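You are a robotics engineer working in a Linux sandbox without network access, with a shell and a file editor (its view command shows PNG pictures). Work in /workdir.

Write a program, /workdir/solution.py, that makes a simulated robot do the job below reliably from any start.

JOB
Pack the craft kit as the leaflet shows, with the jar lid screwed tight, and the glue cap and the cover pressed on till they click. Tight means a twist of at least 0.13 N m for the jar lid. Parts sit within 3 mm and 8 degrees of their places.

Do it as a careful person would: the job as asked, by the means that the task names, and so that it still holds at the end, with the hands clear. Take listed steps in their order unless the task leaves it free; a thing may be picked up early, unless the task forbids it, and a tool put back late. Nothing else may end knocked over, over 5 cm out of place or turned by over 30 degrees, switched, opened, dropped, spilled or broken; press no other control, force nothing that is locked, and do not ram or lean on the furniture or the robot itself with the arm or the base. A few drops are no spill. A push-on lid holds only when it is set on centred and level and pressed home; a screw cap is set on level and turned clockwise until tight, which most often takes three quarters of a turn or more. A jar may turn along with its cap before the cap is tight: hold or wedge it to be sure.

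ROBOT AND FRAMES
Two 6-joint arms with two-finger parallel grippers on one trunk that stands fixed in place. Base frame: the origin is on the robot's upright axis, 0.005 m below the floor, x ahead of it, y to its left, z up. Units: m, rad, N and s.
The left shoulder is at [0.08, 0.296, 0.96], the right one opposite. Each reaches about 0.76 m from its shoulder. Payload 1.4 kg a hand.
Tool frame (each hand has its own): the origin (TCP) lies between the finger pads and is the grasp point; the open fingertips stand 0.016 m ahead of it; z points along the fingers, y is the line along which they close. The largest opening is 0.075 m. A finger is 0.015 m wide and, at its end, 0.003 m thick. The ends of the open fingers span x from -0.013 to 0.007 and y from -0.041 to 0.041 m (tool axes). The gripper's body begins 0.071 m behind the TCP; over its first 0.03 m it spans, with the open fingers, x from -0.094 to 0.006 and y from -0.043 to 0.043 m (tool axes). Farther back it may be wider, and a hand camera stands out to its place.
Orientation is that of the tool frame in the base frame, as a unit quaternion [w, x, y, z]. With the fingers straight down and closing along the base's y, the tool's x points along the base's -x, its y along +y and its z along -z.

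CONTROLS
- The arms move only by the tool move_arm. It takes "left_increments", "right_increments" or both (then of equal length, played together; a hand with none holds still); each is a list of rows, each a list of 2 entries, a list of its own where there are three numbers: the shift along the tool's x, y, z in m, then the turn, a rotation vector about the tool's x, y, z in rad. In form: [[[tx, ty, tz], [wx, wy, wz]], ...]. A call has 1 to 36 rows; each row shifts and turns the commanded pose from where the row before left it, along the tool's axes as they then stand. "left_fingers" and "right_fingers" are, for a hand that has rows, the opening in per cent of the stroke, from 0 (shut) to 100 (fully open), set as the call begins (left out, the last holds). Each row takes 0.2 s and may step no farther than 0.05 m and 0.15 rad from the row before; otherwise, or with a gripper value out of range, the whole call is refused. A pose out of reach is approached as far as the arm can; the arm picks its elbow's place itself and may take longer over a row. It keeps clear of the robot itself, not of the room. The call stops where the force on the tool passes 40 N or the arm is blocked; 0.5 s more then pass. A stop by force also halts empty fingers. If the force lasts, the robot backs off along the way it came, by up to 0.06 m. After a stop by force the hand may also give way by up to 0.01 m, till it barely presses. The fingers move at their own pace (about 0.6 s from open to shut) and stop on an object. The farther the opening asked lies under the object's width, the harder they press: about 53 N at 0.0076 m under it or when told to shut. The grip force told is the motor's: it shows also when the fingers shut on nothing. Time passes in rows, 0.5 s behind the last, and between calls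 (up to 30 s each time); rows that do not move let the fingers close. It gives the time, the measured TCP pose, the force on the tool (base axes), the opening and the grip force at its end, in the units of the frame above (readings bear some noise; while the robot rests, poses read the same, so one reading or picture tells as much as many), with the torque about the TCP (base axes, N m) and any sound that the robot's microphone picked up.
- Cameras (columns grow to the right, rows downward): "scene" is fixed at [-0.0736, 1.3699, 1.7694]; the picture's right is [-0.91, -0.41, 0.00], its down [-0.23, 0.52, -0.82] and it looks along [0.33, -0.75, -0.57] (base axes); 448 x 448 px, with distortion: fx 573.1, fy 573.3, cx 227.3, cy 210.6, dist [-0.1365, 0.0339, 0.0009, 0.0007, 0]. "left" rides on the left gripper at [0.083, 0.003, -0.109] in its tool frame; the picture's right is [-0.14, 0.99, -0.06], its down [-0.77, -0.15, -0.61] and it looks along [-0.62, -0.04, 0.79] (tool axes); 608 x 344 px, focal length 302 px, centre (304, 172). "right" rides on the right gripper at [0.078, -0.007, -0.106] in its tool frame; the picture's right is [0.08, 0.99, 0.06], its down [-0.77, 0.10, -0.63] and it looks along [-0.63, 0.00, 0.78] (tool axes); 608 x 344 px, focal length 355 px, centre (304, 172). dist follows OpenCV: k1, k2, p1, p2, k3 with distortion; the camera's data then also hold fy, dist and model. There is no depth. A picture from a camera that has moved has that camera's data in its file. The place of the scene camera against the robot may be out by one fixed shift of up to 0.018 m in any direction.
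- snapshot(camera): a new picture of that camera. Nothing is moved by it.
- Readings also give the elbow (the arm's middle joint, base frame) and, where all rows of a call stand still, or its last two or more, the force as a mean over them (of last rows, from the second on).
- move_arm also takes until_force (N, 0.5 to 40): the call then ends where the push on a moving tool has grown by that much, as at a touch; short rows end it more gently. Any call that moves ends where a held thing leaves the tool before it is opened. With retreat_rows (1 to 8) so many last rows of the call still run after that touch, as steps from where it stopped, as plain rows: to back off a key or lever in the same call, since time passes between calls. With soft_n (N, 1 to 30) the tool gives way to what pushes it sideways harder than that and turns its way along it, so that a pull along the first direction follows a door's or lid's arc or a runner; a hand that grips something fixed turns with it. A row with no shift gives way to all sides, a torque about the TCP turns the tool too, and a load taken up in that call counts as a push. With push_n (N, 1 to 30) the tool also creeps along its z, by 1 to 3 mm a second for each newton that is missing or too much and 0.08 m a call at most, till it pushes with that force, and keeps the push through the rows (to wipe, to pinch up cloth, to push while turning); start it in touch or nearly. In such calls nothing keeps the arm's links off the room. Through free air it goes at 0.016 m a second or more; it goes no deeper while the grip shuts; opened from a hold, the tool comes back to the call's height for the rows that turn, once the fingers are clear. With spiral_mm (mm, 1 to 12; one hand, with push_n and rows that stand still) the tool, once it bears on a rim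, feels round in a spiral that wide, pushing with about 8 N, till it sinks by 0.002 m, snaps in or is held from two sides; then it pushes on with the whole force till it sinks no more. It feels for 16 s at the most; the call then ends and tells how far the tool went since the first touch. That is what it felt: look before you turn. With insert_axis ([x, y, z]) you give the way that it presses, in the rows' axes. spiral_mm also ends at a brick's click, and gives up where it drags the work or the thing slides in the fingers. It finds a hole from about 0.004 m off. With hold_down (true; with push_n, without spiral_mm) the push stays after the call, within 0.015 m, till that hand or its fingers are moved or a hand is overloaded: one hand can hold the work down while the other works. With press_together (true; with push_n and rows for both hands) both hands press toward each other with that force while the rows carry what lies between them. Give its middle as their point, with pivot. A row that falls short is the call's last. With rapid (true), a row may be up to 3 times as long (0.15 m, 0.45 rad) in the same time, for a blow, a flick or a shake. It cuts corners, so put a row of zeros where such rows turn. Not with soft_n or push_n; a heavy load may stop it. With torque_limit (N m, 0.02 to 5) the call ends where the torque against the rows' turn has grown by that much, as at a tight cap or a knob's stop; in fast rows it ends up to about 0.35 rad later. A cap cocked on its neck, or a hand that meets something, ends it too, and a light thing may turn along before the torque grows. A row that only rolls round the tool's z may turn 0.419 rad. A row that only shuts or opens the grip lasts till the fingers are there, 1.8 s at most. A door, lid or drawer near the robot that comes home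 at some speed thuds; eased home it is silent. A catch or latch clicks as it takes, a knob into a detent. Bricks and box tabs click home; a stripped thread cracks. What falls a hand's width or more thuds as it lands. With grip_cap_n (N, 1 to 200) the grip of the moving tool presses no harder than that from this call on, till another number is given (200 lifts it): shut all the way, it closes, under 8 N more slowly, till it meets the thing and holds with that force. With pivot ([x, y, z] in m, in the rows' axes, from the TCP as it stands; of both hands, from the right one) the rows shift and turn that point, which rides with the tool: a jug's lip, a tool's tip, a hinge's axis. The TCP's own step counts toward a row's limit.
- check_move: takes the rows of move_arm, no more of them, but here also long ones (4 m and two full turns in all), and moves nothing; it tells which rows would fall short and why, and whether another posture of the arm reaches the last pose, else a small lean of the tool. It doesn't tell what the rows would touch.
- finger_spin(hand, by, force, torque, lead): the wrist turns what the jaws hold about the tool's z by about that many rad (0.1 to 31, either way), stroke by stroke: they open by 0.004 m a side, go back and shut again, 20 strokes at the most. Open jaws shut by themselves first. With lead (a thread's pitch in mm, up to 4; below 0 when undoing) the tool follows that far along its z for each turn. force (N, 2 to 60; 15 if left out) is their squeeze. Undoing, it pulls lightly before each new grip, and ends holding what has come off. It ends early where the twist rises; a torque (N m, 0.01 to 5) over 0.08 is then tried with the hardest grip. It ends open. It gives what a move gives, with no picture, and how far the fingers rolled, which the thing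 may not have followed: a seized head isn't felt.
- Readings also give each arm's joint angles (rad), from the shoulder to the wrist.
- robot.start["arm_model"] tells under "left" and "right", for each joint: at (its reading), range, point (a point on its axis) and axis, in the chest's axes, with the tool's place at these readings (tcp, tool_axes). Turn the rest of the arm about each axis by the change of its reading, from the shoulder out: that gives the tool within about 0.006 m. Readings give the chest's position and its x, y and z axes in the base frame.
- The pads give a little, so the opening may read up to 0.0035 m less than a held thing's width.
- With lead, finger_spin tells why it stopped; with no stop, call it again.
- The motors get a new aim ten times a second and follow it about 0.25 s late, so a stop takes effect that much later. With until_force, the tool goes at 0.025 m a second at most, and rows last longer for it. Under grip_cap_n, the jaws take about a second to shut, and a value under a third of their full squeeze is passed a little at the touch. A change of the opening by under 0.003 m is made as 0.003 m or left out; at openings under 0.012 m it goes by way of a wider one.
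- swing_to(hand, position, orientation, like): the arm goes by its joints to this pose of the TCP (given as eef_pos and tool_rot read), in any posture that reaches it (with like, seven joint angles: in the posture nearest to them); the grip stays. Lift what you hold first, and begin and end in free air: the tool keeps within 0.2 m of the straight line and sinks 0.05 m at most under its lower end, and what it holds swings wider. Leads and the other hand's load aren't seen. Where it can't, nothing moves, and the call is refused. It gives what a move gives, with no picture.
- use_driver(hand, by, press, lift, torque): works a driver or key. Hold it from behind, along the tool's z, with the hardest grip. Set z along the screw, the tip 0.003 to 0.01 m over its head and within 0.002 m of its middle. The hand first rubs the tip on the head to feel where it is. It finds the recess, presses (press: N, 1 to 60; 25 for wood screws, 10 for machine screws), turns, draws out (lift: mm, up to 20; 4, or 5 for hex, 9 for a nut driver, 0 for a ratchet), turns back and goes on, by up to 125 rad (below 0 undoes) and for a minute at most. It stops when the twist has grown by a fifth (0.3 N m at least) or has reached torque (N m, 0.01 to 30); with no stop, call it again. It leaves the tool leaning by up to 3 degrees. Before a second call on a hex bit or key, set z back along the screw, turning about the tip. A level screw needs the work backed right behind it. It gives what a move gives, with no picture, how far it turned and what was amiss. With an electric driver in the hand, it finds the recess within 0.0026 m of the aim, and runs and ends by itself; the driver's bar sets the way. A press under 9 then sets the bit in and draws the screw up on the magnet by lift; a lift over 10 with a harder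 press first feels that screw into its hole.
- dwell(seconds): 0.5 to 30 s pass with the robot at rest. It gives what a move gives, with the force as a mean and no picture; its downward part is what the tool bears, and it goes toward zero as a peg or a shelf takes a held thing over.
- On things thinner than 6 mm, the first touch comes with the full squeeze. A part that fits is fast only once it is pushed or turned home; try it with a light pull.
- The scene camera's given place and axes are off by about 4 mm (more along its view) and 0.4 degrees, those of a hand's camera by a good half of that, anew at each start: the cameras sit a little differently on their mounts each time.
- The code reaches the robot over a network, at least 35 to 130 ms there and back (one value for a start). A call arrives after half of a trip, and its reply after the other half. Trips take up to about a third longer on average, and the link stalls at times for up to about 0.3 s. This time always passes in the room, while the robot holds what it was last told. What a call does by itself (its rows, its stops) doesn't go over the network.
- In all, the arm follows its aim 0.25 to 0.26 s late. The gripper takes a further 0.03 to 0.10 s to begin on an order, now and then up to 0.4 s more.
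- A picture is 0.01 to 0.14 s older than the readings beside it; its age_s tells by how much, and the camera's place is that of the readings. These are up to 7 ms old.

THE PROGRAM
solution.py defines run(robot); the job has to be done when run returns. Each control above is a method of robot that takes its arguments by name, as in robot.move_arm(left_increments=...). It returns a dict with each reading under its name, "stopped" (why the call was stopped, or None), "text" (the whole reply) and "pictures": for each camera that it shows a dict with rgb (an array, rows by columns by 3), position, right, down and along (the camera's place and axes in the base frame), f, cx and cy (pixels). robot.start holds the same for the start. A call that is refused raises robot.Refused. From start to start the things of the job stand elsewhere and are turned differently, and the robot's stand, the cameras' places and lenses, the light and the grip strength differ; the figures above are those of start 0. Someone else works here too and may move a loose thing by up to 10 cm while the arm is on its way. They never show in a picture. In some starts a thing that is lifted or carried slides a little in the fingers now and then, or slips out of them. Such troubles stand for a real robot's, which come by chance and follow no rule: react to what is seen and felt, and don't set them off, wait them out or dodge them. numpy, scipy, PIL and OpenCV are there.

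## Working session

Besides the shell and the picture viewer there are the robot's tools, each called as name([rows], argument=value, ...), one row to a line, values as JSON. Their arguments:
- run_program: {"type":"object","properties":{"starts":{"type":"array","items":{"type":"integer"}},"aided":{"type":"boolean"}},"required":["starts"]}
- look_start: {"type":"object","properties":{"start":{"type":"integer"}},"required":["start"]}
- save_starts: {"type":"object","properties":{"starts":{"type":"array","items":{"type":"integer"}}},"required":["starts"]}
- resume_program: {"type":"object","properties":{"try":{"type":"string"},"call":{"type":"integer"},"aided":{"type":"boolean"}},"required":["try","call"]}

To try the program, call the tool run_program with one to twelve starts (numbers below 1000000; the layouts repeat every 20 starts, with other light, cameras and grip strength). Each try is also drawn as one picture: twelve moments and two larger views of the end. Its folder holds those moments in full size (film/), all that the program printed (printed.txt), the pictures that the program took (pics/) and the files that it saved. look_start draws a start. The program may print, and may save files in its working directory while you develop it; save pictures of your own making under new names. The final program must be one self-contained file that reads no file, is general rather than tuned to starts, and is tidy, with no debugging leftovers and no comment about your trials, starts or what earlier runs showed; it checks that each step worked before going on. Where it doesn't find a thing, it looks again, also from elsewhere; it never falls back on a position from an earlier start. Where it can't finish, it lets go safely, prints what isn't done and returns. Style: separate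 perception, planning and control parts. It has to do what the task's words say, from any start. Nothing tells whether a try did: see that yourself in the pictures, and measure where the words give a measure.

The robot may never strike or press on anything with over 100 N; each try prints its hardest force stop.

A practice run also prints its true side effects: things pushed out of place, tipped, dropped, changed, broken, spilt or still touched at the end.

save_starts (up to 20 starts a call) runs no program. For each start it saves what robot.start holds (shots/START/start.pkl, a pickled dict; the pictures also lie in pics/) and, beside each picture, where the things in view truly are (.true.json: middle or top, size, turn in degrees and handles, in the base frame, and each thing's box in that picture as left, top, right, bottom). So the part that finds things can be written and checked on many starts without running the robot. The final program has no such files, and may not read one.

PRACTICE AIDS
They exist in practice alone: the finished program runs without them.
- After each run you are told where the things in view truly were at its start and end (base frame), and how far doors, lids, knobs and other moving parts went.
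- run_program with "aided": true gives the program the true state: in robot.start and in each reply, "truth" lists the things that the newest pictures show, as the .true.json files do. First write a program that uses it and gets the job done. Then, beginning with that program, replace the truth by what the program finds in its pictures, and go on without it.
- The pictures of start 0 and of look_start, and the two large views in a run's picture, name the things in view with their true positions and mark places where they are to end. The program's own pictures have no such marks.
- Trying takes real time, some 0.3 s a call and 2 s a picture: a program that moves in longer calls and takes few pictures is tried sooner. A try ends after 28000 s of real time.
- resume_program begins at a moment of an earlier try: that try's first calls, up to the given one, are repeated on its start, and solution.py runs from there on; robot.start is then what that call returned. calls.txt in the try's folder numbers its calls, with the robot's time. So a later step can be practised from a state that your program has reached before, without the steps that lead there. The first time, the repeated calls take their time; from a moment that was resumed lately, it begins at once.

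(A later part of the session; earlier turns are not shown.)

```bash
cd /workdir && ls runs/065_start290 && cat src/s1b_kit.py && cat dev/judge.py | head -60
```

```text
calls.txt
film
film.png
pics
printed.txt
solution.py
def ring(radius, z, arc=None):
    """Points round the axis; with arc, only that many rad to each side of the x axis."""
    angles = np.linspace(-arc, arc, 4) if arc else np.arange(8) * np.pi / 4
    return np.c_[radius * np.cos(angles), radius * np.sin(angles), z + 0 * angles]


def spots(xs, ys, z):
    return np.array([(x, y, z) for x in xs for y in ys], float)


class Hold(NamedTuple):
    """A place to grip: the fingertips' height, the width, the direction across it (None: any), a handicap."""

    height: float
    width: float
    across: float | None = 0.0
    at: tuple = (0, 0)
    handicap: float = 0.0
    room: float = 16


class Part:
    """A kind of thing in the kit.

    period: the turn after which it looks the same (0 if round). seat: its place in the base.
    patches: (colour, points) that tell it from the others; a round part's x axis faces the camera.
    squeeze: the grip force for it. entry: how far over its seat it begins to engage.
    """

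    def __init__(self, name, shape, period, seat, holds, patches, squeeze=25, entry=7):
        self.name, self.shape, self.period, self.holds, self.patches = name, shape, period, holds, patches
        self.seat, self.squeeze, self.entry = np.array(seat, float), squeeze, entry
        self.righted, self.stances = None, [self]


class Fallen(Part):
    """A further stance of a part, a quarter turn on from the one before (righted): first lying, then upturned."""

    def __init__(self, part, period, patches, upturned_shape=None):
        manner, shape = ("upturned", upturned_shape) if upturned_shape else ("lying", Tipped(part.shape))
        holds = [Hold(max(shape.height / 2 - 9, 2.5), part.holds[0].width, side * np.pi / 2) for side in (-1, 1)]
        super().__init__(f"{manner} {part.name}", shape, period, part.seat, holds, patches, part.squeeze)
        self.righted, self.stances = part.stances[-1], part.stances
        self.stances.append(self)


def turned_like(part, pose, model):
    """Of the poses in which the part looks the same, the one nearest to the model."""
    turn = yaw_of(inverse(pose) @ model)
    return pose @ upright(0, 0, 0, turn - wrap(turn, part.period) if part.period else turn)


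def chalk(colour, x):
    shape = Shape((15, 66, 0), 15).block((15, 65.9, 0), 0.65, 14.6)
    for y in (-12.3, 12.3):
        shape.lines((-7.55, y, 1), (-7.55, y, 15.1), (7.55, y, 15.1), (7.55, y, 1))
    return Part(colour + " chalk", shape, np.pi, (x, -26, 10),
                [Hold(8.3, 15), Hold(8.3, 66, np.pi / 2, handicap=0.6), Hold(7.5, 15, at=(0, 20), handicap=2)],
                [("black", ring(4, 15)), (colour, spots((-3, 3), (18, 28), 15)),
                 (colour, spots((-3, 3), (-18, -28), 15)), ("not black", ring(24, 7))])


CHALKS = [chalk(colour, -92 + 33 * i) for i, colour in enumerate(("orange", "yellow", "grey", "pink"))]
STAMP = Part("stamp",
             Shape((30, 30, 0), 27).block((29.9, 29.9, 0), 4.4, 26.7).loops((28, 28, 0), 0)
             .loops(disc(5.66), 27.5, contrast=DARKER).loops(disc(10.13), 27.5, contrast=DARK_LINE),
             np.pi / 2, (45, -40, 10), [Hold(10.5, 30)],
             [("ink", ring(1.5, 27)), ("wood", ring(12, 27))])
SPOOL = Part("spool",
             Shape(disc(17), 42).cone(16.1, 4, 16.1, 38, contrast=REDDER).cone(17, 38, 17, 41.6)
             .loops(disc(17), 0.1, 41.8).loops(disc(16.1), 4.2, contrast=REDDER)
             .loops(disc(17), 37.9, contrast=LESS_RED).loops(disc(5), 41.6, contrast=DARKER),
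             0, (40, 41, 17), [Hold(16, 34)],
             [("yarn", ring(16, 22, 0.8)), ("pale wood", ring(11, 42)), ("not black", ring(16, 22, 0.8))], entry=24)
ROLL = Part("sticker roll",
            Shape(disc(21), 20).cone(20.9, 0, 20.9, 19.9).loops(disc(20.9), 0.1, 19.9).pocket(disc(12.3), 1, 19.4),
            0, (84, -1, 17), [Hold(4.5, 42)],
            [("white", ring(16.5, 20)), ("shade", ring(4, 20))], entry=12)
BOTTLE = Part("glue bottle",
              Shape(disc(13), 60).cone(13.1, 0, 13.1, 39).cone(13.1, 39, 11, 43.6)
              .cone(5.6, 45, 5.6, 50).cone(5.6, 50, 2.1, 60).loops(disc(13.1), 1)
              .loops(disc(13.1), 10.7, contrast=DARKER).loops(disc(13.1), 15.6, contrast=LIGHTER)
              .loops(disc(11), 43.6).loops(disc(5.6), 44.8).loops(disc(2.1), 60),
              0, (-85, 40, 10), [Hold(17, 26), Hold(31, 26, handicap=4)],
              [("blue", ring(13, 13, 0.8)), ("label", ring(13, 37, 0.8)), ("white", ring(8, 45))], squeeze=18)
JAR = Part("glitter jar",
           Shape(disc(18), 43).cone(17.9, 0, 17.9, 32, opaque=False).cone(16.8, 2, 16.8, 30, contrast=GOLDEN)
           .loops(disc(17.8), 0).loops(disc(16.8), 1.9, 30, contrast=GOLDEN).loops(disc(15.4), 42.3),
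           0, (-22, 40, 10), [Hold(14, 36), Hold(24, 36, handicap=4)],
           [("glitter", ring(11, 30.6)), ("dim glitter", ring(16.8, 16, 0.8)), ("clear", ring(-15.4, 38, 0.6))])
CAP = Part("glue cap",
           Shape(disc(8.8), 20).cone(8.5, 0, 6.9, 20).loops(disc(8.5), 0.1).loops(disc(6.9), 20),
           0, (-85, 40, 54.6), [Hold(5, 17)],
           [("red", ring(3, 20)), ("red", ring(8, 10, 0.5)),
            ("not red", np.vstack([spots([0], (-16, 16), 10), (-15, 0, 20), (15, 0, 0)]))], entry=16)
LID = Part("jar lid",
           Shape(disc(18.5), 11).cone(18.4, 0, 18.4, 10.7).loops(disc(18.4), 0.8).loops(disc(18.2), 10.7),
           0, (-22, 40, 45), [Hold(2.5, 37)],
           [("black", ring(13, 11)), ("not black", ring(29, 5))], entry=8.5)
HANDLE = Shape((70, 16, 0), 101.5).block((68.6, 15.3, 0), 81, 99.6)
HANDLE_HULL = np.vstack([spots((-35, 35), (-8, 8), z) for z in (81, 100)])
COVER = Part("cover",
             Shape((234.6, 144.3, 10), 101.5, 2.5).block((68.6, 15.3, 0), 81, 99.6)
             .loops((231.9, 141.7, 9), 1.3, contrast=TEAL_LINE),
             np.pi, (0, 0, 4.5),
             [Hold(85, 16, np.pi / 2), Hold(85, 70, handicap=0.7), Hold(85, 16, np.pi / 2, (-16, 0), 4)],
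             [("teal", ring(4, 99)), ("teal", spots((-29, -15, 15, 29), [0], 99)),
              ("not teal", spots((-50, 0, 50), (-30, 30), 92))], squeeze=45, entry=12.5)
CARRIER = {CAP: BOTTLE, LID: JAR}
FASTENED = [CAP, LID, COVER]
PARTS = CHALKS + [STAMP, SPOOL, ROLL, BOTTLE, JAR] + FASTENED

FALLEN = [
    Fallen(STAMP, 2 * np.pi, [("wood", ring(5, 30)), ("wood", spots((-6, 10), (-11, 11), 30)),
                              ("rubber", spots([-11.5], (-8, 0, 8), 29))]),
    Fallen(SPOOL, np.pi, [("yarn", ring(7, 32)), ("pale wood", spots((-19, 19), (-4, 4), 33.5))]),
    Fallen(ROLL, np.pi, [("white", ring(8, 41)), ("white", spots((-8.5, 8.5), (-10, 0, 10), 40))]),
    Fallen(BOTTLE, 2 * np.pi, [("lit label", ring(4, 26)), ("white", spots((-25, 20), [0], 22)),
                               ("lit blue", spots([-17], (-5, 0, 5), 25.5))]),
    Fallen(JAR, 2 * np.pi, [("lit glitter", ring(5, 34)), ("lit glitter", spots([-15], (-6, 6), 33)),
                            ("clear", spots([16], (-6, 0, 6), 31))]),
    Fallen(CAP, 2 * np.pi, [("red", ring(3, 16)), ("not red", ring(19, 8))]),
    Fallen(LID, 2 * np.pi, [("black", ring(3, 36.5)), ("not black", ring(30, 18))]),
    Fallen(STAMP, np.pi / 2, [("rubber", ring(10, 27)), ("not red", ring(24, 27))],
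           Shape((30, 30, 0), 27).block((29.9, 29.9, 0), 0.3, 22.6).loops((28, 28, 0), 27)),
    Fallen(CAP, 0, CAP.patches, Shape(disc(8.8), 20).cone(6.9, 0, 8.5, 20).loops(disc(6.9), 0).loops(disc(8.5), 20)),
    Fallen(LID, 0, LID.patches, LID.shape)]
LID_MOUTH = Shape(disc(18.5), 11).loops(disc(15.9), 10.9, contrast=DARKER)  # all that tells an upturned lid


def base_shape():
    shape = Shape((240, 150, 12.5), 41, 3).block((240, 150, 12.5), 0, 4.5).block((226.4, 136.2, 6.5), 4.5, 17)
    for part in CHALKS + [STAMP, BOTTLE, JAR]:
        shape.pocket(part.shape.outline + [1.6, 1.6, 0 if part.period else 0.8], 10, 15.8, part.seat[:2])
    for part in CHALKS:
        shape.loops((12.2, 56.4, 0), 10, at=part.seat[:2])
    for part, radius, top in ((SPOOL, 3.8, 40), (ROLL, 11.3, 28.2)):
        shape.cone(radius, 17, radius, top, part.seat[:2]).loops(disc(radius), 17, top, at=part.seat[:2])
    return shape


BASE = Part("base", base_shape(), 2 * np.pi, (0, 0, 0),
            [Hold(20, 22.6, None, (84, -1))] + [Hold(11.5, 16.4, 0, (x, -26), 0.2, 13) for x in (-9.5, -75.5)], [], 45)
BY_THE_ROLL = Hold(21.5, 42, None, (84, -1))  # for the base, once the roll covers its hub
FINGERTIP = [(-26.8, 0, -10), (-6.6, 0, 16), (5.3, 0, 16), (5.3, 2.7, 16), (5.3, 7.8, -12)]

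# Colours as (middle, spread) of the tones that View.tones gives.
PALETTE = {
    "teal": ((-0.51, 0.1, -0.25), (0.14, 0.12, 0.25)), "black": ((-0.03, 0.08, -0.65), (0.045, 0.07, 0.16)),
    "orange": ((0.4, -0.3, -0.25), (0.09, 0.21, 0.19)), "yellow": ((0.06, -0.59, -0.13), (0.07, 0.18, 0.19)),
    "grey": ((-0.06, 0.15, -0.14), (0.04, 0.06, 0.17)), "pink": ((0.39, 0.31, -0.09), (0.09, 0.12, 0.18)),
    "ink": ((0.01, 0.0, -0.65), (0.06, 0.1, 0.16)), "wood": ((0.07, -0.09, -0.11), (0.05, 0.08, 0.16)),
    "yarn": ((0.42, -0.15, -0.43), (0.1, 0.18, 0.25)), "pale wood": ((0.07, -0.1, -0.06), (0.05, 0.08, 0.17)),
    "white": ((-0.06, 0.1, 0.1), (0.04, 0.06, 0.19)), "shade": ((-0.02, 0.03, -0.65), (0.04, 0.07, 0.23)),
    "blue": ((-0.05, 0.15, -0.54), (0.07, 0.12, 0.22)), "label": ((-0.03, 0.04, -0.01), (0.04, 0.08, 0.22)),
    "lit blue": ((-0.22, 0.45, -0.33), (0.1, 0.17, 0.22)), "lit label": ((-0.04, 0.05, 0.22), (0.04, 0.08, 0.2)),
    "lit glitter": ((0.03, -0.17, -0.13), (0.045, 0.075, 0.16)), "rubber": ((0.35, -0.05, -0.4), (0.12, 0.15, 0.22)),
    "red": ((0.53, 0.0, -0.42), (0.15, 0.2, 0.25)), "clear": ((-0.03, 0.06, 0.04), (0.03, 0.05, 0.15)),
    "glitter": ((0.03, -0.08, -0.11), (0.045, 0.09, 0.16)), "dim glitter": ((0.03, -0.05, -0.3), (0.045, 0.09, 0.18)),
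}

# judge RUN: last true offsets of every part from its seat, from the aided pictures
import sys,glob,pickle,numpy as np
SEAT={'chalk pastel':[(-92+33*i,-26,-3) for i in range(4)],'stamp block':[(45,-40,3)],'yarn spool':[(40,41,17.5)],'sticker roll':[(84,-1,6.5)],'glue bottle':[(-85,40,19.5)],'glitter jar':[(-22,40,11)],'bottle cap':[(-85,40,45)],'jar lid':[(-22,40,30)],'kit cover':[(0,0,35.5)]}
for d in sorted(glob.glob(f'/workdir/runs/{sys.argv[1]}_start*')):
    T=pickle.load(open(sorted(glob.glob(d+'/v[0-9]*.pkl'))[-1],'rb'))['truth']; b=[t for t in T if t['name']=='kit base']
    if not b: print(d[-12:],'no base'); continue
    b=b[0]; a=np.radians(b['yaw']); R=np.array([[np.cos(a),-np.sin(a),0],[np.sin(a),np.cos(a),0],[0,0,1]]); k=b['size'][0]/.24
    E=[(t['name'],round(min(np.linalg.norm((np.array(t['centre'])-b['centre'])@R*1000-np.array(s)*k) for s in SEAT[t['name']]),1),t['tilt']) for t in T if t['name'] in SEAT]
    print(d[-12:],len(E),[e for e in E if e[1]>2.6 or e[2]%180>2])
```

View /workdir/runs/065_start290/film.png

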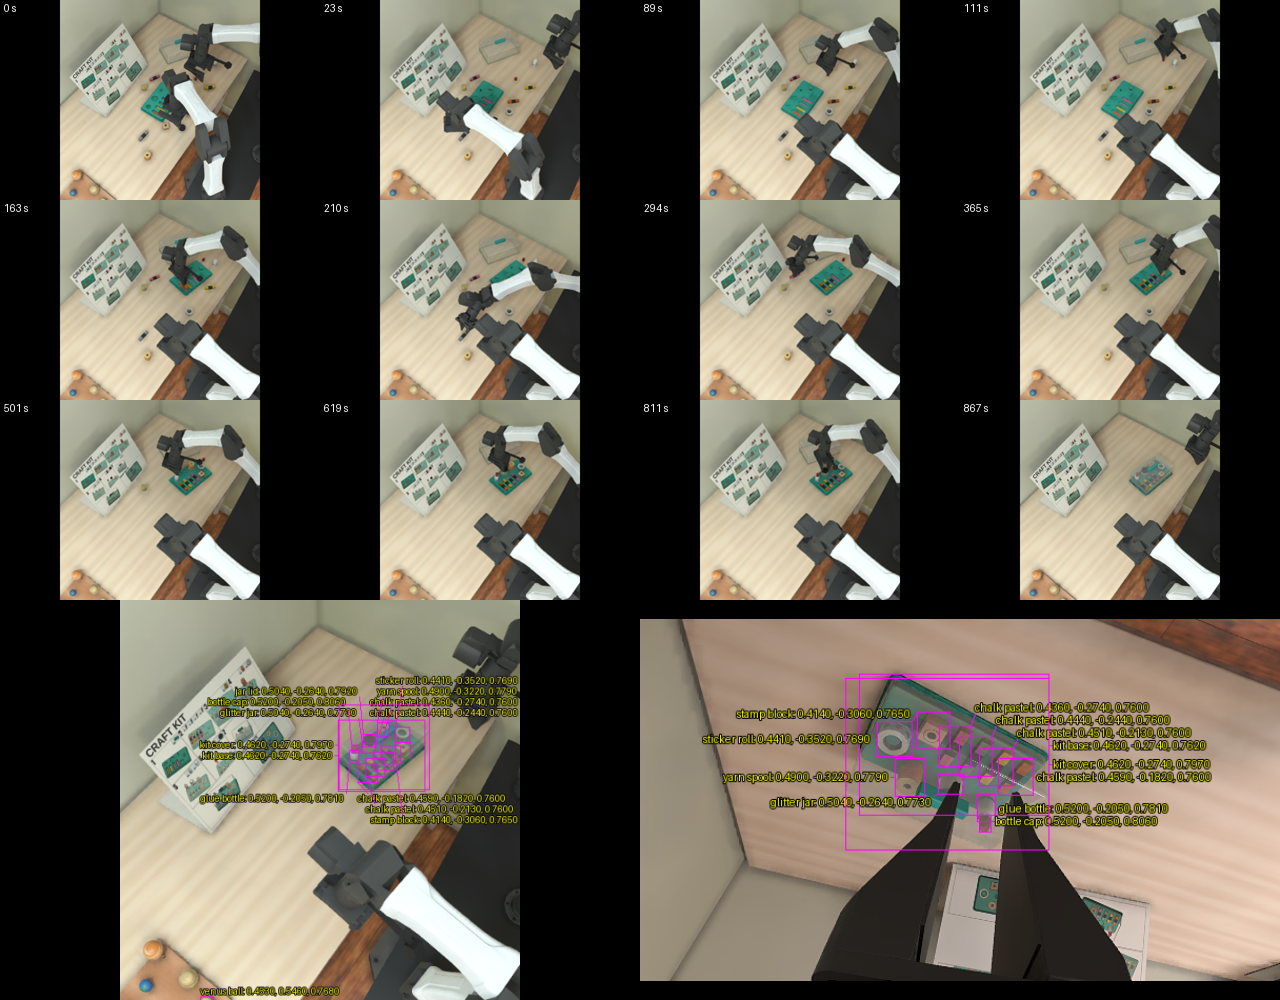

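```bash
cd /workdir && head -c 1500 runs/065_start290/calls.txt; echo; tail -5 runs/065_start290/calls.txt | cut -c1-300; cat runs/065_start290/printed.txt | cut -c1-300; grep -n "torque" runs/065_start290/calls.txt | cut -c1-260
```

```text
1 0.0 s snapshot
2 2.6 s move_arm
3 2.7 s snapshot
4 3.1 s snapshot
5 5.5 s move_arm
6 5.5 s snapshot
7 7.7 s move_arm
8 7.7 s snapshot
9 9.9 s move_arm
10 10.0 s snapshot
11 13.0 s move_arm
12 13.1 s snapshot
13 15.5 s move_arm
14 15.5 s snapshot
15 17.9 s move_arm
16 18.0 s snapshot
17 20.4 s move_arm
18 20.5 s snapshot
19 23.1 s move_arm
20 23.2 s snapshot
21 26.2 s move_arm
22 26.2 s snapshot
23 29.1 s move_arm
24 30.9 s move_arm
25 30.9 s snapshot
26 33.1 s move_arm
27 33.2 s snapshot
28 36.2 s move_arm
29 36.3 s snapshot
30 38.7 s move_arm
31 38.7 s snapshot
32 41.2 s move_arm
33 41.2 s snapshot
34 43.6 s move_arm
35 43.7 s snapshot
36 46.3 s move_arm
37 46.4 s snapshot
38 49.4 s move_arm
39 49.5 s snapshot
40 82.2 s move_arm
41 82.3 s snapshot
42 83.6 s move_arm
43 85.7 s move_arm
44 88.8 s move_arm
45 88.9 s snapshot
46 90.1 s move_arm
47 90.2 s snapshot
48 92.8 s move_arm
49 94.0 s move_arm
50 95.2 s move_arm
51 96.9 s move_arm
52 97.0 s snapshot
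53 99.2 s move_arm
54 99.3 s snapshot
55 102.4 s move_arm
56 102.5 s snapshot
57 104.7 s move_arm
58 106.5 s move_arm
59 108.0 s move_arm
60 109.2 s move_arm
61 111.4 s move_arm
62 111.4 s snapshot
63 115.3 s move_arm
64 115.4 s snapshot
65 116.6 s move_arm
66 116.7 s snapshot
67 119.2 s move_arm
68 120.9 s move_arm
69 127.7 s move_arm
70 128.9 s move_arm
71 131.0 s move_arm
72 131.1 s snapshot
73 134.4 s move_arm
74 134.4 s snapshot
75 135.7 s move_arm
76 135.8 s snapshot
77 138.2 s move_arm
78 139.4 s move_arm
79 141.1 s m
587 857.9 s move_arm
588 859.5 s move_arm
589 861.8 s move_arm
590 864.2 s move_arm
591 866.8 s move_arm
the glue cap has moved
The kit is packed.
```

```bash
cd /workdir && cat src/s5_plan.py
```

```text
# ======================================================================================
# Planning
# ======================================================================================

DOWN = np.diag([-1.0, 1.0, -1.0])
PAD = np.array([-0.003, 0, 0.009])
TIP_CORNERS = np.array([[0.0053, 0, TIP], [-0.0066, 0, TIP]])
LEANS = np.array([-0.7, -0.6, -0.45, -0.3, -0.15, 0, 0.12, 0.24, 0.36, 0.48, 0.6, 0.7, 0.78, 0.86, 0.93, 1, 1.05])
DRAG_ATTITUDES = ([-0.3, -0.15, 0, 0.15, 0.3],  # swings, leans and rolls
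                  np.r_[-0.8:1:0.08, 1:1.17:0.02], [-1.9, -1.5, -1.1, -0.7, 0, 0.7, 1.1, 1.5, 1.9])
SURVEY = np.array([  # postures for looking round: turn toward the middle, reach, height, lean, roll
    (0, 0.2, 0.99, 0.3, 0), (0.3, 0.2, 0.99, 0, 0), (0.15, 0.27, 0.99, 0, 0.8), (0, 0.27, 0.99, 0.15, 1.2),
    (0.15, 0.34, 0.99, 0.15, 1.95), (0.6, 0.42, 0.99, 0, 1.95), (0.15, 0.34, 0.99, 0.3, 0.8),
    (0.6, 0.42, 0.96, 0.1, 0.3)])
SHELF = (upright(0.05, 0, 0.805), (0.255, 0.86, 0), 0.064)  # the trunk's plate that carries the arms

# Balls (x, y, z, radius; mm, tool frame) that enclose a finger, measured from its pad, and the rest of the hand.
FINGER_BALLS = np.array([(2, 1, 13, 3), (-4, 1, 13, 3), (1, 2, 3, 5), (-12, 2, 3, 5), (0, 4, -10, 6), (-22, 4, -10, 6),
                         (-2, 7, -25, 9), (-17, 7, -25, 9), (-32, 7, -25, 9), (-5, 11, -45, 14), (-26, 11, -45, 14),
                         (-48, 11, -45, 14)]) * MM
HAND_BALLS = np.array([(x, y, -74, 17) for x in (-6, -32, -58, -82) for y in (-44, -15, 15, 44)] +
                      [(-44, 0, -110, 42), (-44, 0, -166, 45), (15, 0, -112, 14), (45, 0, -110, 14)]) * MM
CAMERA, CAMERA_RADIUS = np.array([0.08, 0, -0.107]), 0.021
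FIELD_OF_VIEW = np.array([0.88, 0.49])  # tangents of the half angles
LINE_OF_SIGHT = np.outer([0.2, 0.4, 0.6, 0.8], CAMERA)


def tool_axes(heading, lean=0.0, roll=0.0):
    """Fingers down, the camera behind them as seen along the heading, the fingertips leant forward."""
    return turns(2, heading) @ turns(1, -lean) @ DOWN @ turns(2, roll)


def posture(hand, inward, reach, height, lean, roll):
    """Joints from the arm's turn toward the middle, the wrist's reach and the tool's height, lean and roll."""
    axes = tool_axes(inward * INWARD[hand], lean, roll * INWARD[hand])
    place = ROOT[hand] + turns(2, inward * INWARD[hand]) @ [reach, 0, 0] + axes @ [TCP_OFFSET, 0, HAND + WRIST]
    return np.clip(backward(hand, frame((*place[:2], height), axes)), *JOINT_LIMITS)


def parked(hand, roll=0):
    return posture(hand, 0.15, 0.17, 1.04, 0.25, roll)


def hull_planes(points):
    """Rows (nx, ny, d) such that the largest n.p + d is about the distance outside the points' convex hull."""
    return ConvexHull(np.asarray(points)[:, :2]).equations


def beyond(planes, points):
    return (points[..., :2] @ planes[:, :2].T + planes[:, 2]).max(-1)


def carried(poses, points):
    """The points in each of an array of poses."""
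    return points @ np.swapaxes(poses[..., :3, :3], -1, -2) + poses[..., None, :3, 3]


def moved(poses, shifts):
    return frames(poses[..., :3, 3] + shifts, poses[..., :3, :3])


class Move(NamedTuple):
    """Takes a part from start to goal. grasp is the tool's pose in the part.

    Kinds: seat, relay (to a resting place), slide (the base), drag (with the fingertips on top), screw.
    """

    cost: float
    part: Part
    hand: str
    hold: Hold | None
    grasp: np.ndarray
    start: np.ndarray
    goal: np.ndarray
    kind: str


def cheapest(moves):
    return min(filter(None, moves), key=lambda move: move.cost, default=None)


class Space:
    """Tells how much room an arm has, and finds ways through it."""

    def __init__(self, scene):
        self.scene = scene
        self.footprints = np.zeros((0, 3))
        self.table_planes = self.open_planes = None

    def learn(self):
        """The table surely reaches as far as things have been seen on it, and no wall stands between them."""
        rims = [apply(pose, part.shape.rim * self.scene.size) for part, pose in self.scene.poses().items()]
        self.footprints = np.vstack([self.footprints, *rims])
        self.table_planes = hull_planes(self.footprints)
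        self.open_planes = hull_planes(np.vstack([self.footprints, spots((-0.2, 0.17), (-0.42, 0.42), 0)]))

    def obstacles(self, poses):
        """Upright prisms (pose, outline, height) for the things at these poses."""
        size, prisms = self.scene.size, [SHELF]
        for part, pose in poses.items():
            pieces = [((0, 0), part.shape.outline, {BASE: 17, COVER: 81}.get(part, part.shape.height))]
            if part is BASE:
                pieces += [(SPOOL.seat[:2], disc(4), 41), (ROLL.seat[:2], disc(11.3), 29)]
            if part is COVER:
                pieces += [((0, 0), (70, 16, 0), 101.5)]
            prisms += [(pose @ frame(np.r_[at, 0] * size), np.multiply(outline, size), height * size)
                       for at, outline, height in pieces]
        return prisms

    def hand_balls(self, hand):
        camera = self.scene.calibration.mounts.get(hand, frame(CAMERA))[:3, 3]
        return np.vstack([HAND_BALLS, np.r_[camera, CAMERA_RADIUS]])

    def balls(self, hand, joints, opening, load=np.zeros((0, 3))):
        """Centres and radii of balls round the fingers, the hand, what it holds, and the arm."""
        calibration = self.scene.calibration
        finger = FINGER_BALLS + [0, opening / 2, 0, 0]
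        own = np.vstack([finger, finger * [1, -1, 1, 1], self.hand_balls(hand), np.c_[load, np.zeros(len(load))]])
        _, elbow, pitch, wrist = np.moveaxis(forward(hand, joints)[1], -2, 0)
        ahead = np.cross(unit(wrist - pitch), turns(2, joints[..., 0])[..., 1])
        arm = np.stack([wrist + 0.068 * ahead] + [pitch + t * (elbow - pitch) for t in (0, 0.25, 0.5, 0.75, 1)], -2)
        centres = np.concatenate([carried(calibration.tool_at(hand, joints), own[:, :3]), arm], -2)
        return centres, np.r_[own[:, 3], 0.04, [0.048] * 5]

    @staticmethod
    def clearance(centres, radii, prisms):
        gaps = np.full(centres.shape[:-1], 1.0)
        for pose, outline, height in prisms:
            near = centres[..., 2] - radii < pose[2, 3] + height + 0.03
            x, y, z = apply(inverse(pose), centres[near]).T
            side, top = outline_distance(x, y, *outline), np.maximum(z - height, -z)
            gaps[near] = np.minimum(gaps[near], np.where((side > 0) & (top > 0), np.hypot(side, top),
                                                         np.maximum(side, top)))
        return (gaps - radii).min(-1)

    def arm_clearance(self, hand, centres, radii):
        """Room to the other arm, which waits parked."""
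        other = HANDS[hand == "left"]
        there, sizes = self.balls(other, parked(other), 0.03)
        there, sizes, big = there[sizes > 0.02], sizes[sizes > 0.02] + 0.035, radii > 0.02
        return (norm(centres[..., big, None, :] - there) - radii[big, None] - sizes).min((-1, -2))

    def trespass(self, centres, radii):
        """A cost for reaching past the things, where a wall or the leaflet (which leans back) may stand."""
        if self.open_planes is None:
            return np.zeros(centres.shape[:-2])
        past = beyond(self.open_planes, centres) + radii - 0.015
        low = past - 0.5 * (centres[..., 2] - self.scene.calibration.table)
        return 15 * np.maximum(past.max(-1), 0) + 80 * np.maximum(low.max(-1), 0)

    def raised(self, hand, joints, height):
        tool = self.scene.calibration.tool_at(hand, joints)
        if tool[2, 3] >= height:
            return joints
        off_shelf = shifted(tool, (max(0.25 - tool[0, 3], 0), 0, height - tool[2, 3]))
        return limited(self.scene.calibration.joints_for(hand, off_shelf), min(joints[2], 0.4))

    def route(self, hand, start, end, opening, load=np.zeros((0, 3))):
        """Postures from start to end along the lowest way that keeps clear, and how short of room that is."""
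        prisms, table, ways = self.obstacles(self.scene.poses()), self.scene.calibration.table, []
        prisms += [(frame(place), disc(0.1 + part.shape.outline[0] / 2 * MM), part.shape.height * MM)
                   for part, place in self.scene.lost.items()
                   if part in self.scene.missing() and part is not self.scene.held]
        for height, fold in itertools.product(np.arange(0.08, 0.31, 0.03), (0, 0.25, 0.5)):
            a, b = (self.raised(hand, joints, table + height) for joints in (start, end))
            middle = self.raised(hand, (a + b) / 2 + fold * np.array([0, -1, 1, 0, 0, 0]), table + height)
            path = np.vstack([np.linspace(p, q, 10) for p, q in itertools.pairwise([start, a, middle, b, end])])
            centres, radii = self.balls(hand, path, opening, load)
            room = np.min([self.clearance(centres, radii, prisms), self.arm_clearance(hand, centres, radii),
                           (centres[..., 2] - radii).min(-1) - table], 0)
            gone = np.r_[0, np.cumsum(norm(np.diff(centres[:, 0], axis=0)))]
            need = np.minimum(np.minimum(room[0] + 0.15 * gone, room[-1] + 0.15 * (gone[-1] - gone)) - 0.003, 0.025)
            short = max((need - room).max(), 0)
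            ways.append((300 * short + gone[-1] + height + self.trespass(centres, radii).max(), short, path))
        _, short, path = min(ways, key=lambda way: way[0])
        return path, short


class Planner:
    """Chooses which hand takes a part, how, and by way of which resting place."""

    def __init__(self, scene, space):
        self.scene, self.space = scene, space
        self.failures, self.rounds = [], 0

    def lookouts(self):
        """Hands and postures from which the whole table shows; each round has somewhat different ones."""
        shift = np.array([0.08, 0.025, -0.015, 0, 0.4]) * np.sin(2.1 * self.rounds)
        shift[0] = abs(shift[0])
        self.rounds += 1
        return [(hand, posture(hand, *station)) for hand in HANDS for station in SURVEY + shift]

    def lookouts_on(self, place, count=3):
        """Hands and postures from which this place shows well, each from another side."""
        calibration, ranked, chosen = self.scene.calibration, [], []
        stations = list(itertools.product(np.arange(-0.2, 0.9, 0.2), (0.24, 0.32, 0.4, 0.45),
                                          [calibration.table + 0.19], (0, 0.15), np.arange(-1.8, 1.9, 0.45)))
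        for hand in HANDS:
            joints = np.array([posture(hand, *station) for station in stations])
            cameras = calibration.tool_at(hand, joints) @ calibration.mounts[hand]
            x, y, z = np.einsum("ni,nij->jn", place - cameras[:, :3, 3], cameras[:, :3, :3])
            centres, radii = self.space.balls(hand, joints, 0)
            behind_fingers = (np.abs(x) < 0.17 * z) & (y > -0.2 * z)
            cost = np.hypot(np.arctan2(x, z) / 2, np.arctan2(y, z) + 0.24) + 2 * np.abs(z - 0.3) + 0.2 * behind_fingers
            cost += self.space.trespass(centres, radii) + 9 * (self.space.arm_clearance(hand, centres, radii) < 0.02)
            ranked += zip(cost, [hand] * len(cost), joints, cameras[:, :3, 3])
        for _, hand, joints, eye in sorted(ranked, key=lambda entry: entry[0]):
            if len(chosen) < count and all(norm(eye - other) > 0.08 for *_, other in chosen):
                chosen.append((hand, joints, eye))
        return [(hand, joints) for hand, joints, _ in chosen]

    def opening(self, hold):
        return min((hold.width + hold.room) * self.scene.size, FULL_OPENING)

    def standoff(self, part, hold, tools):
        """The shift from a grasp to where the fingers are over the part and the camera sees it."""
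        way = unit(0.4 * UP - tools[..., :3, 2])
        top = 30 if part is BASE else part.shape.height
        return way / way[..., 2:] * ((top - hold.height) * self.scene.size + 0.015)

    def placing(self, move):
        """The tool pose that has the held part at its goal; one that has slid is levelled as far as that can be."""
        scene, balls = self.scene, self.space.hand_balls(move.hand)
        slid = np.linspace(0, rotvec(scene.in_hand @ move.grasp)[1], 40)
        tools = move.goal @ inverse(scene.in_hand) @ frames(0, turns(1, slid))
        feet = carried(tools, scene.hull(move.part, scene.in_hand))[..., 2:].min(1)
        tools = moved(tools, UP * (feet[0] - feet))
        joints = scene.calibration.joints_for(move.hand, np.stack([tools, moved(tools, UP * 0.025)]))
        clear = (carried(tools, balls[:, :3])[..., 2] - balls[:, 3]).min(1) > scene.calibration.table + 0.005
        return next(iter(tools[clear & np.isclose(joints, limited(joints, 0.2)).all((0, 2))]), tools[-1])

    def grasps(self, hold):
        """The tool's poses in the part for this hold, and their leans."""
        headings = np.arange(0, 2 * np.pi, np.pi / 8) if hold.across is None else [hold.across - np.pi / 2]
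        headings, leans = (a.ravel() for a in np.meshgrid(headings, LEANS))
        axes = tool_axes(headings, leans)
        places = np.r_[hold.at, 0] * self.scene.size - axes @ PAD
        places[:, 2] = hold.height * self.scene.size - (axes[:, 2] @ TIP_CORNERS.T).min(1)
        return frames(places, axes), leans

    def effort(self, hand, tools, shifts, opening, part, pose, others, reserve=0.15):
        """What it costs to stand at each tool pose on the part, and at its shifts; infinite where that can't be.

        reserve is how much the elbow stays bent, for later corrections.
        """
        space = self.space
        joints = self.scene.calibration.joints_for(hand, np.stack([tools] + [moved(tools, s) for s in shifts], -3))
        slack = np.minimum(joints - JOINT_LIMITS[0] - [0, 0, reserve, 0, 0, 0], JOINT_LIMITS[1] - joints).min(-2)
        able, cost = (slack > 0.03).all(-1), np.full(tools.shape[:-2], np.inf)
        if able.any():
            joints, slack = joints[able], slack[able]
            centres, radii = space.balls(hand, joints, opening)
            fingers, things = np.arange(len(radii)) < 2 * len(FINGER_BALLS), space.obstacles(others)
            body, sizes = centres[..., ~fingers, :], radii[~fingers]
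            rooms = np.min([space.clearance(body, sizes, things),
                            space.clearance(centres[..., fingers, :], radii[fingers], things),
                            space.clearance(body, sizes, space.obstacles({part: pose})),
                            space.arm_clearance(hand, centres, radii),
                            (body[..., 2] - sizes).min(-1) - self.scene.calibration.table], 2)
            strain = np.maximum(0.2 - slack, 0).sum(1) + np.square(joints[:, 0, 4:]) @ [0.8, 0.05]
            tight = 60 * np.maximum(0.008 - rooms.min(0), 0) + 80 * np.maximum(0.012 - rooms[0], 0)
            tight[rooms.min(0) <= 0] = np.inf
            veiled = space.clearance(carried(tools[able], LINE_OF_SIGHT), 0.004, things) < 0
            cost[able] = strain + tight + veiled + space.trespass(centres, radii).max(1)
< truncated lines 265-314 >
...ting_places(self, part, base, keep_clear):
        """Free poses on the table, the handiest first, each with a cost."""
        scene, start = self.scene, self.scene.loose[part]
        places = table_grid(WORK_AREA, 0.025, scene.calibration.table).reshape(-1, 3)
        places = places[(beyond(self.space.table_planes, places) < 0) & (places[:, 0] > 0.27)]
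        steps = yaw_of(start) + np.arange(0, part.period - 0.01 if part.period else 0.1, np.pi / 6)
        places, yaws = np.repeat(places, len(steps), 0), np.tile(steps, len(places))
        rims = posed(np.vstack([part.shape.rim, part.shape.rim / 2]) * scene.size, places, yaws)
        room = self.space.clearance(rims, 0.0, self.space.obstacles(self._others(part)))
        if keep_clear is not None:
            room = np.minimum(room, beyond(keep_clear, rims).min(1) - 0.005)
        reach = {hand: norm((places - ROOT[hand])[:, :2]) for hand in HANDS}
        cost = 1.2 * norm(places - start[:3, 3]) + 12 * np.maximum(0.045 - room, 0)
        cost += 0.1 * np.abs(wrap(yaws - yaw_of(start), part.period or 1))
        for end, weight in ((start, 1.5), (scene.seat(part, base), 5)):
            cost += weight * np.min([np.maximum(np.maximum(reach[hand], norm((end[:3, 3] - ROOT[hand])[:2])), 0.43) +
                                     np.maximum(0.3 - reach[hand], 0) + 0.3 * np.maximum(reach[hand] - 0.43, 0) - 0.43
                                     for hand in HANDS], 0)
        cost[(room < 0.018) | (beyond(self.space.table_planes, rims).max(1) > 0.005)] = np.inf
        while cost.min(initial=np.inf) < np.inf:
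            k = cost.argmin()
            yield cost[k], upright(*places[k], yaws[k])
            cost[(norm(places - places[k]) < 0.04) & (yaws == yaws[k])] = np.inf

    def relay(self, part, picks, puts, base=None, keep_clear=None):
        """The first move of the cheapest way to the seat that leads over one resting place or several."""
        places, rests, best = self.resting_places(part, base, keep_clear), [], None
        for count, good_enough in ((12, 2.5), (24, 3.5), (90, 0)):
            rests += [(0.8 + 0.5 * cost, self.table_of(part, pose)) for cost, pose in itertools.islice(places, count)]
            to_go = collections.defaultdict(lambda: np.inf, {key: cost for key, (cost, _) in puts.items()})
            for _ in range(3):
                tolls = [toll + min([(cost + to_go[key]).min() for key, (cost, _) in rest.items()] +
                                    [np.inf if keep_clear is None else 5]) for toll, rest in rests]
                for toll, (_, rest) in zip(tolls, rests):
                    to_go.update({key: np.minimum(to_go[key], cost + toll) for key, (cost, _) in rest.items()})
            for toll, (_, rest) in zip(tolls, rests):
                move = self.link(part, picks, rest)
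                if move and move.cost + toll < (best.cost if best else np.inf):
                    best = move._replace(cost=move.cost + toll)
            if best and best.cost < good_enough:
                break
        return best

    def rightings(self, part, pose):
        """The options for giving a fallen part its quarter turn on the spot.

        Where the hand would come too near the table, the part is let go a little early or high, and settles by itself.
        """
        size, shape, others, options = self.scene.size, part.righted.shape, self._others(part), {}
        early = np.linspace(0, 0.5, 4)[:, None]
        axes = turns(2, np.arange(0, 6.28, np.pi / 12)) @ turns(1, early * np.arctan(shape.outline[0] / shape.height))
        turned = frames(0, axes) @ inverse(shape.laid_over(size))
        turned = moved(turned, -UP * carried(turned, part.shape.hull * size)[..., 2:].min(-2))
        for hand, hold in itertools.product(HANDS, part.holds):
            grasps = self.grasps(hold)[0][:, None, None]
            balls = np.vstack([self.space.hand_balls(hand) + [0, 0, 0, 0.011], np.c_[TIP_CORNERS, [0.004] * 2]])
            drop = (balls[:, 3] - carried(turned @ grasps, balls[:, :3])[..., 2]).max(-1, initial=0)
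            goals, low = frames(pose[:3, 3] + UP * drop[..., None], np.eye(3)) @ turned, drop < 0.014
            tools, cost = (goals @ grasps)[low], np.where(low, 3 * early**2 + 200 * drop, np.inf)
            shifts = [self.standoff(part.righted, hold, tools), UP * 0.028]
            cost[low] += self.effort(hand, tools, shifts, self.opening(hold), part.righted, pose, others)
            cost, goals = cost.reshape(len(grasps), -1), goals.reshape(len(grasps), -1, 4, 4)
            options[hand, hold] = cost.min(1), goals[np.arange(len(grasps)), cost.argmin(1)]
        return options

    def toward_upright(self, part):
        """The next move that rights a fallen part, or lays it where that can be done."""
        start = self.scene.loose[part]
        picks = self.table_of(part, start)
        moves = [self.scene.flat(start) and self.link(part, picks, self.rightings(part, start))]
        for toll, pose in itertools.islice(self.resting_places(part, None, None), 48):
            rest = self.table_of(part, pose)
            first = self.link(part, picks, rest)
            second = first and self.link(part, rest, self.rightings(part, pose))
            moves.append(second and first._replace(cost=first.cost + second.cost + 0.8 + 0.5 * toll))
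        return cheapest(moves) or self.make_room(part) or self.drag(part)

    def touches(self, part, start, pull):
        """Where the fingertips may bear on a part for this pull, each with a cost.

        They catch best just past an edge. On the flat top they may slip, and near its front they would tip the part.
        """
        size, height, ahead, places = self.scene.size, part.shape.height, unit(pull), []
        if part in (BOTTLE, JAR):
            return []
        if part is BASE:
            return [(apply(start, np.r_[other.seat[:2], 16] * size), 0) for other in (STAMP, BOTTLE, JAR)]
        backs = -np.sign(ahead @ start[:3, :2]) * start[:3, :2] if part.period else -ahead[:, None]
        for back, width in zip(backs.T, (HANDLE if part is COVER else part.shape).outline):
            places += [(start[:3, 3] + (UP * height + (width / 2 + past) * back) * size, cost)
                       for past, cost in ((7, 0), (4, 0.5), (3, 0.9), (-2, 3), (-10, 3.1), (-16, 3.3))
                       if back @ ahead < -0.5 and (past > 0 or width + past > 0.5 * height + norm(pull) / size)]
        return places

    def drag(self, part, others=None):
        """The cheapest way to draw a part into easier reach with the closed fingertips on top of it."""
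        scene, moves = self.scene, []
        start, others = scene.poses()[part], self._others(part) if others is None else others
        swing, lean, roll = (a.ravel() for a in np.meshgrid(*DRAG_ATTITUDES))
        for hand in HANDS:
            away = (start[:3, 3] - ROOT[hand]) * [1, 1, 0]
            ahead = unit(away) * np.sign(0.3 - norm(away))
            axes = tool_axes(np.arctan2(away[1], away[0]) + swing, lean, roll)
            corners = np.einsum("nij,nj->ni", axes, TIP_CORNERS[(axes[:, 2] @ TIP_CORNERS.T).argmin(1)])
            for angle, length in itertools.product((0, -0.4, 0.4, -0.8, 0.8), (0.08, 0.05, 0.03, 0.014)):
                pull = length * rot(UP * angle) @ ahead
                rims = apply(start, part.shape.rim * scene.size) + np.linspace(0.3, 1, 5)[:, None, None] * pull
                if (self.space.clearance(rims, 0.0, self.space.obstacles(others)).min() < 0.012 or
                        beyond(self.space.table_planes, rims).max() > 0.02):
                    continue
                for touch, risk in self.touches(part, start, pull):
                    tools = frames(touch - corners, axes)
                    cost = self.effort(hand, tools, [UP * 0.025, pull], 0, part, start, others, reserve=0.06)
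                    cost += risk * (0.6 + 10 * length) + np.abs(lean) + 0.1 * np.abs(roll) + 2 * angle**2 - 10 * length
                    if cost.min() < np.inf:
                        moves.append(Move(5 + cost.min(), part, hand, None, inverse(start) @ tools[cost.argmin()],
                                          start, shifted(start, pull), "drag"))
        return cheapest(moves)

    def toward_seat(self, part):
        """The next move that gets the part to its seat, or nearer to that."""
        picks = self.table_of(part, self.scene.loose[part])
        puts = self.table_of(part, self.scene.seat(part), True)
        hides_the_kit = part is COVER and not self.scene.flat(self.scene.loose[part])
        moves = [None if hides_the_kit else self.link(part, picks, puts, True)]
        if not moves[0] or moves[0].cost > 1.2:
            moves.append(self.link(part, picks, picks) and self.relay(part, picks, puts))
        distance = min(norm((self.scene.loose[part][:3, 3] - ROOT[hand])[:2]) for hand in HANDS)
        if all(not move or move.cost > 6 for move in moves) and not 0.22 < distance < 0.5:
            moves.append(self.drag(part))
        return cheapest(moves) or self.make_room(part)

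    def out_of_the_way(self, part, keep_clear, base=None):
        puts = self.table_of(part, self.scene.seat(part, base), True, {})
        return self.relay(part, self.table_of(part, self.scene.loose[part]), puts, base, keep_clear)

    def make_room(self, part):
        """Moves a neighbour away that keeps the hands from the part."""
        pose = self.scene.poses()[part]
        for other in sorted(self.scene.loose, key=lambda other: norm((self.scene.loose[other] - pose)[:3, 3])):
            rest = {p: at for p, at in self._others(part).items() if p is not other}
            picks = self.table_of(part, pose, others=rest)
            wish = other is not part and (self.link(part, picks, picks) or self.drag(part, rest))
            if wish:
                palm = apply(wish.start @ wish.grasp, np.vstack([HAND_BALLS[:, :3], CAMERA]))
                planes = hull_planes(np.vstack([palm, pose[:3, 3] + ring(0.025, 0)])) - [0, 0, 0.015]
                move = other in self.in_the_way(planes) and self.out_of_the_way(other, planes)
                if move:
                    return move
        return None

    def workable(self, base):
        """Whether a hand could seat every part that is still to go in, with the base at this pose."""
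        return all(any(np.isfinite(cost).any() for cost, _ in
                       self.table_of(part, self.scene.seat(part, base), True, {}).values())
                   for part in PARTS[::-1] if part not in self.scene.seated)

    def swept(self, goal):
        return hull_planes(np.vstack([self.scene.hull(BASE, pose) for pose in (self.scene.calibration.base, goal)]))

    def in_the_way(self, planes):
        return [part for part, pose in self.scene.loose.items()
                if beyond(planes, self.scene.hull(part, pose)).min() < 0.011]

    def base_goal(self):
        """The pose for the base that brings its seats within easy reach for the least shifting of things."""
        scene, start, ranked = self.scene, self.scene.calibration.base, []
        parts = [part for part in PARTS if part not in scene.seated]
        roots = np.array([ROOT[hand][:2] for hand in HANDS])[:, None]
        fetch = norm(np.array([scene.loose.get(part, start)[:2, 3] for part in parts]) - roots)
        for dx, dy, turn in itertools.product(np.arange(-0.3, 0.05, 0.02), np.arange(-0.24, 0.25, 0.02),
                                              (0, -0.22, 0.22, -0.45, 0.45)):
            goal = nudged(start, np.r_[dx, dy, 0, UP * turn])
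            rim = apply(goal, BASE.shape.rim * scene.size)
            reach = norm(apply(goal, np.array([part.seat for part in parts]) * scene.size)[:, :2] - roots)
            if rim[:, 0].min() < 0.25 or (LID in parts and reach[:, parts.index(LID)].min() > 0.44):
                continue
            leans = np.maximum(np.stack([np.maximum(reach, fetch), reach]) - 0.45, 0).min(1) / 0.22
            cost = np.minimum(np.where(leans[0] < 0.48, 2 * leans[0]**2, 9), 1 + 2 * leans[1]**2).sum()
            cost += 40 * max(reach[fetch[:, -1].argmin(), -1] - 0.47, 0)  # the cover is too big to hand over
            cost += 100 * max(beyond(self.space.table_planes, rim).max() - 0.015, 0)
            cost += sum(3 if part is COVER else 1 for part in self.in_the_way(self.swept(goal)))
            ranked.append((cost + 4 * np.hypot(dx, dy) + abs(turn) + 0.6 * (norm([dx, dy, turn]) > 0.01), goal))
        ranked.sort(key=lambda entry: entry[0])
        return next((goal for _, goal in ranked[:80] if self.workable(shifted(goal, (0.01, 0, 0)))), None)

    def toward_base_goal(self, goal):
        """The next move that gets the base to its goal: things in its way go first."""
        planes, start = self.swept(goal), self.scene.calibration.base
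        blockers = self.in_the_way(planes)
        for part in sorted(blockers, key=lambda part: -part.shape.outline[1]):
            move = self.out_of_the_way(part, planes, goal)
            if move:
                return move
        if blockers:
            return None
        picks = self.table_of(BASE, start, others={p: at for p, at in self._others(BASE).items()
                                                   if p is not ROLL or p in self.scene.loose})
        for share in (1, 0.5):
            puts = self.table_of(BASE, nudged(start, share * twist_between(start, goal)), others=self.scene.loose)
            move = self.link(BASE, picks, puts)
            if move:
                return move
        return self.drag(BASE) or self.make_room(BASE)

    def stroke(self):
        """The longest and easiest clockwise stroke on the jar's lid."""
        seat, hold, step, moves = self.scene.seat(LID), LID.holds[0]._replace(height=4), np.pi / 12, []
        grasp = self.grasps(hold)[0][LEANS == 0][0]
        poses = seat @ frames(0, turns(2, -step * np.arange(33)))
        for hand in HANDS:
            cost = self.effort(hand, poses @ grasp, [UP * 0.03], self.opening(hold), LID, seat, self._others(LID, True))
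            moves += [Move(cost[k:k + n + 1].max() - n * step, LID, hand, hold, grasp, poses[k], poses[k + n], "screw")
                      for k in range(24) for n in range(2, 9)]
        return cheapest(move for move in moves if move.cost < np.inf)

    def next_move(self, part):
        """What to do next for this part. The base is brought within easy reach first."""
        scene, base = self.scene, self.scene.calibration.base
        if part is LID and part in scene.seated:
            return self.stroke() or self.drag(BASE)
        if scene.stance(part).righted:
            return self.toward_upright(scene.stance(part))
        if not scene.seated or not self.workable(base):
            goal = self.base_goal()
            move = goal is not None and not np.allclose(goal, base) and self.toward_base_goal(goal)
            if move:
                return move
        return self.toward_seat(part)
```

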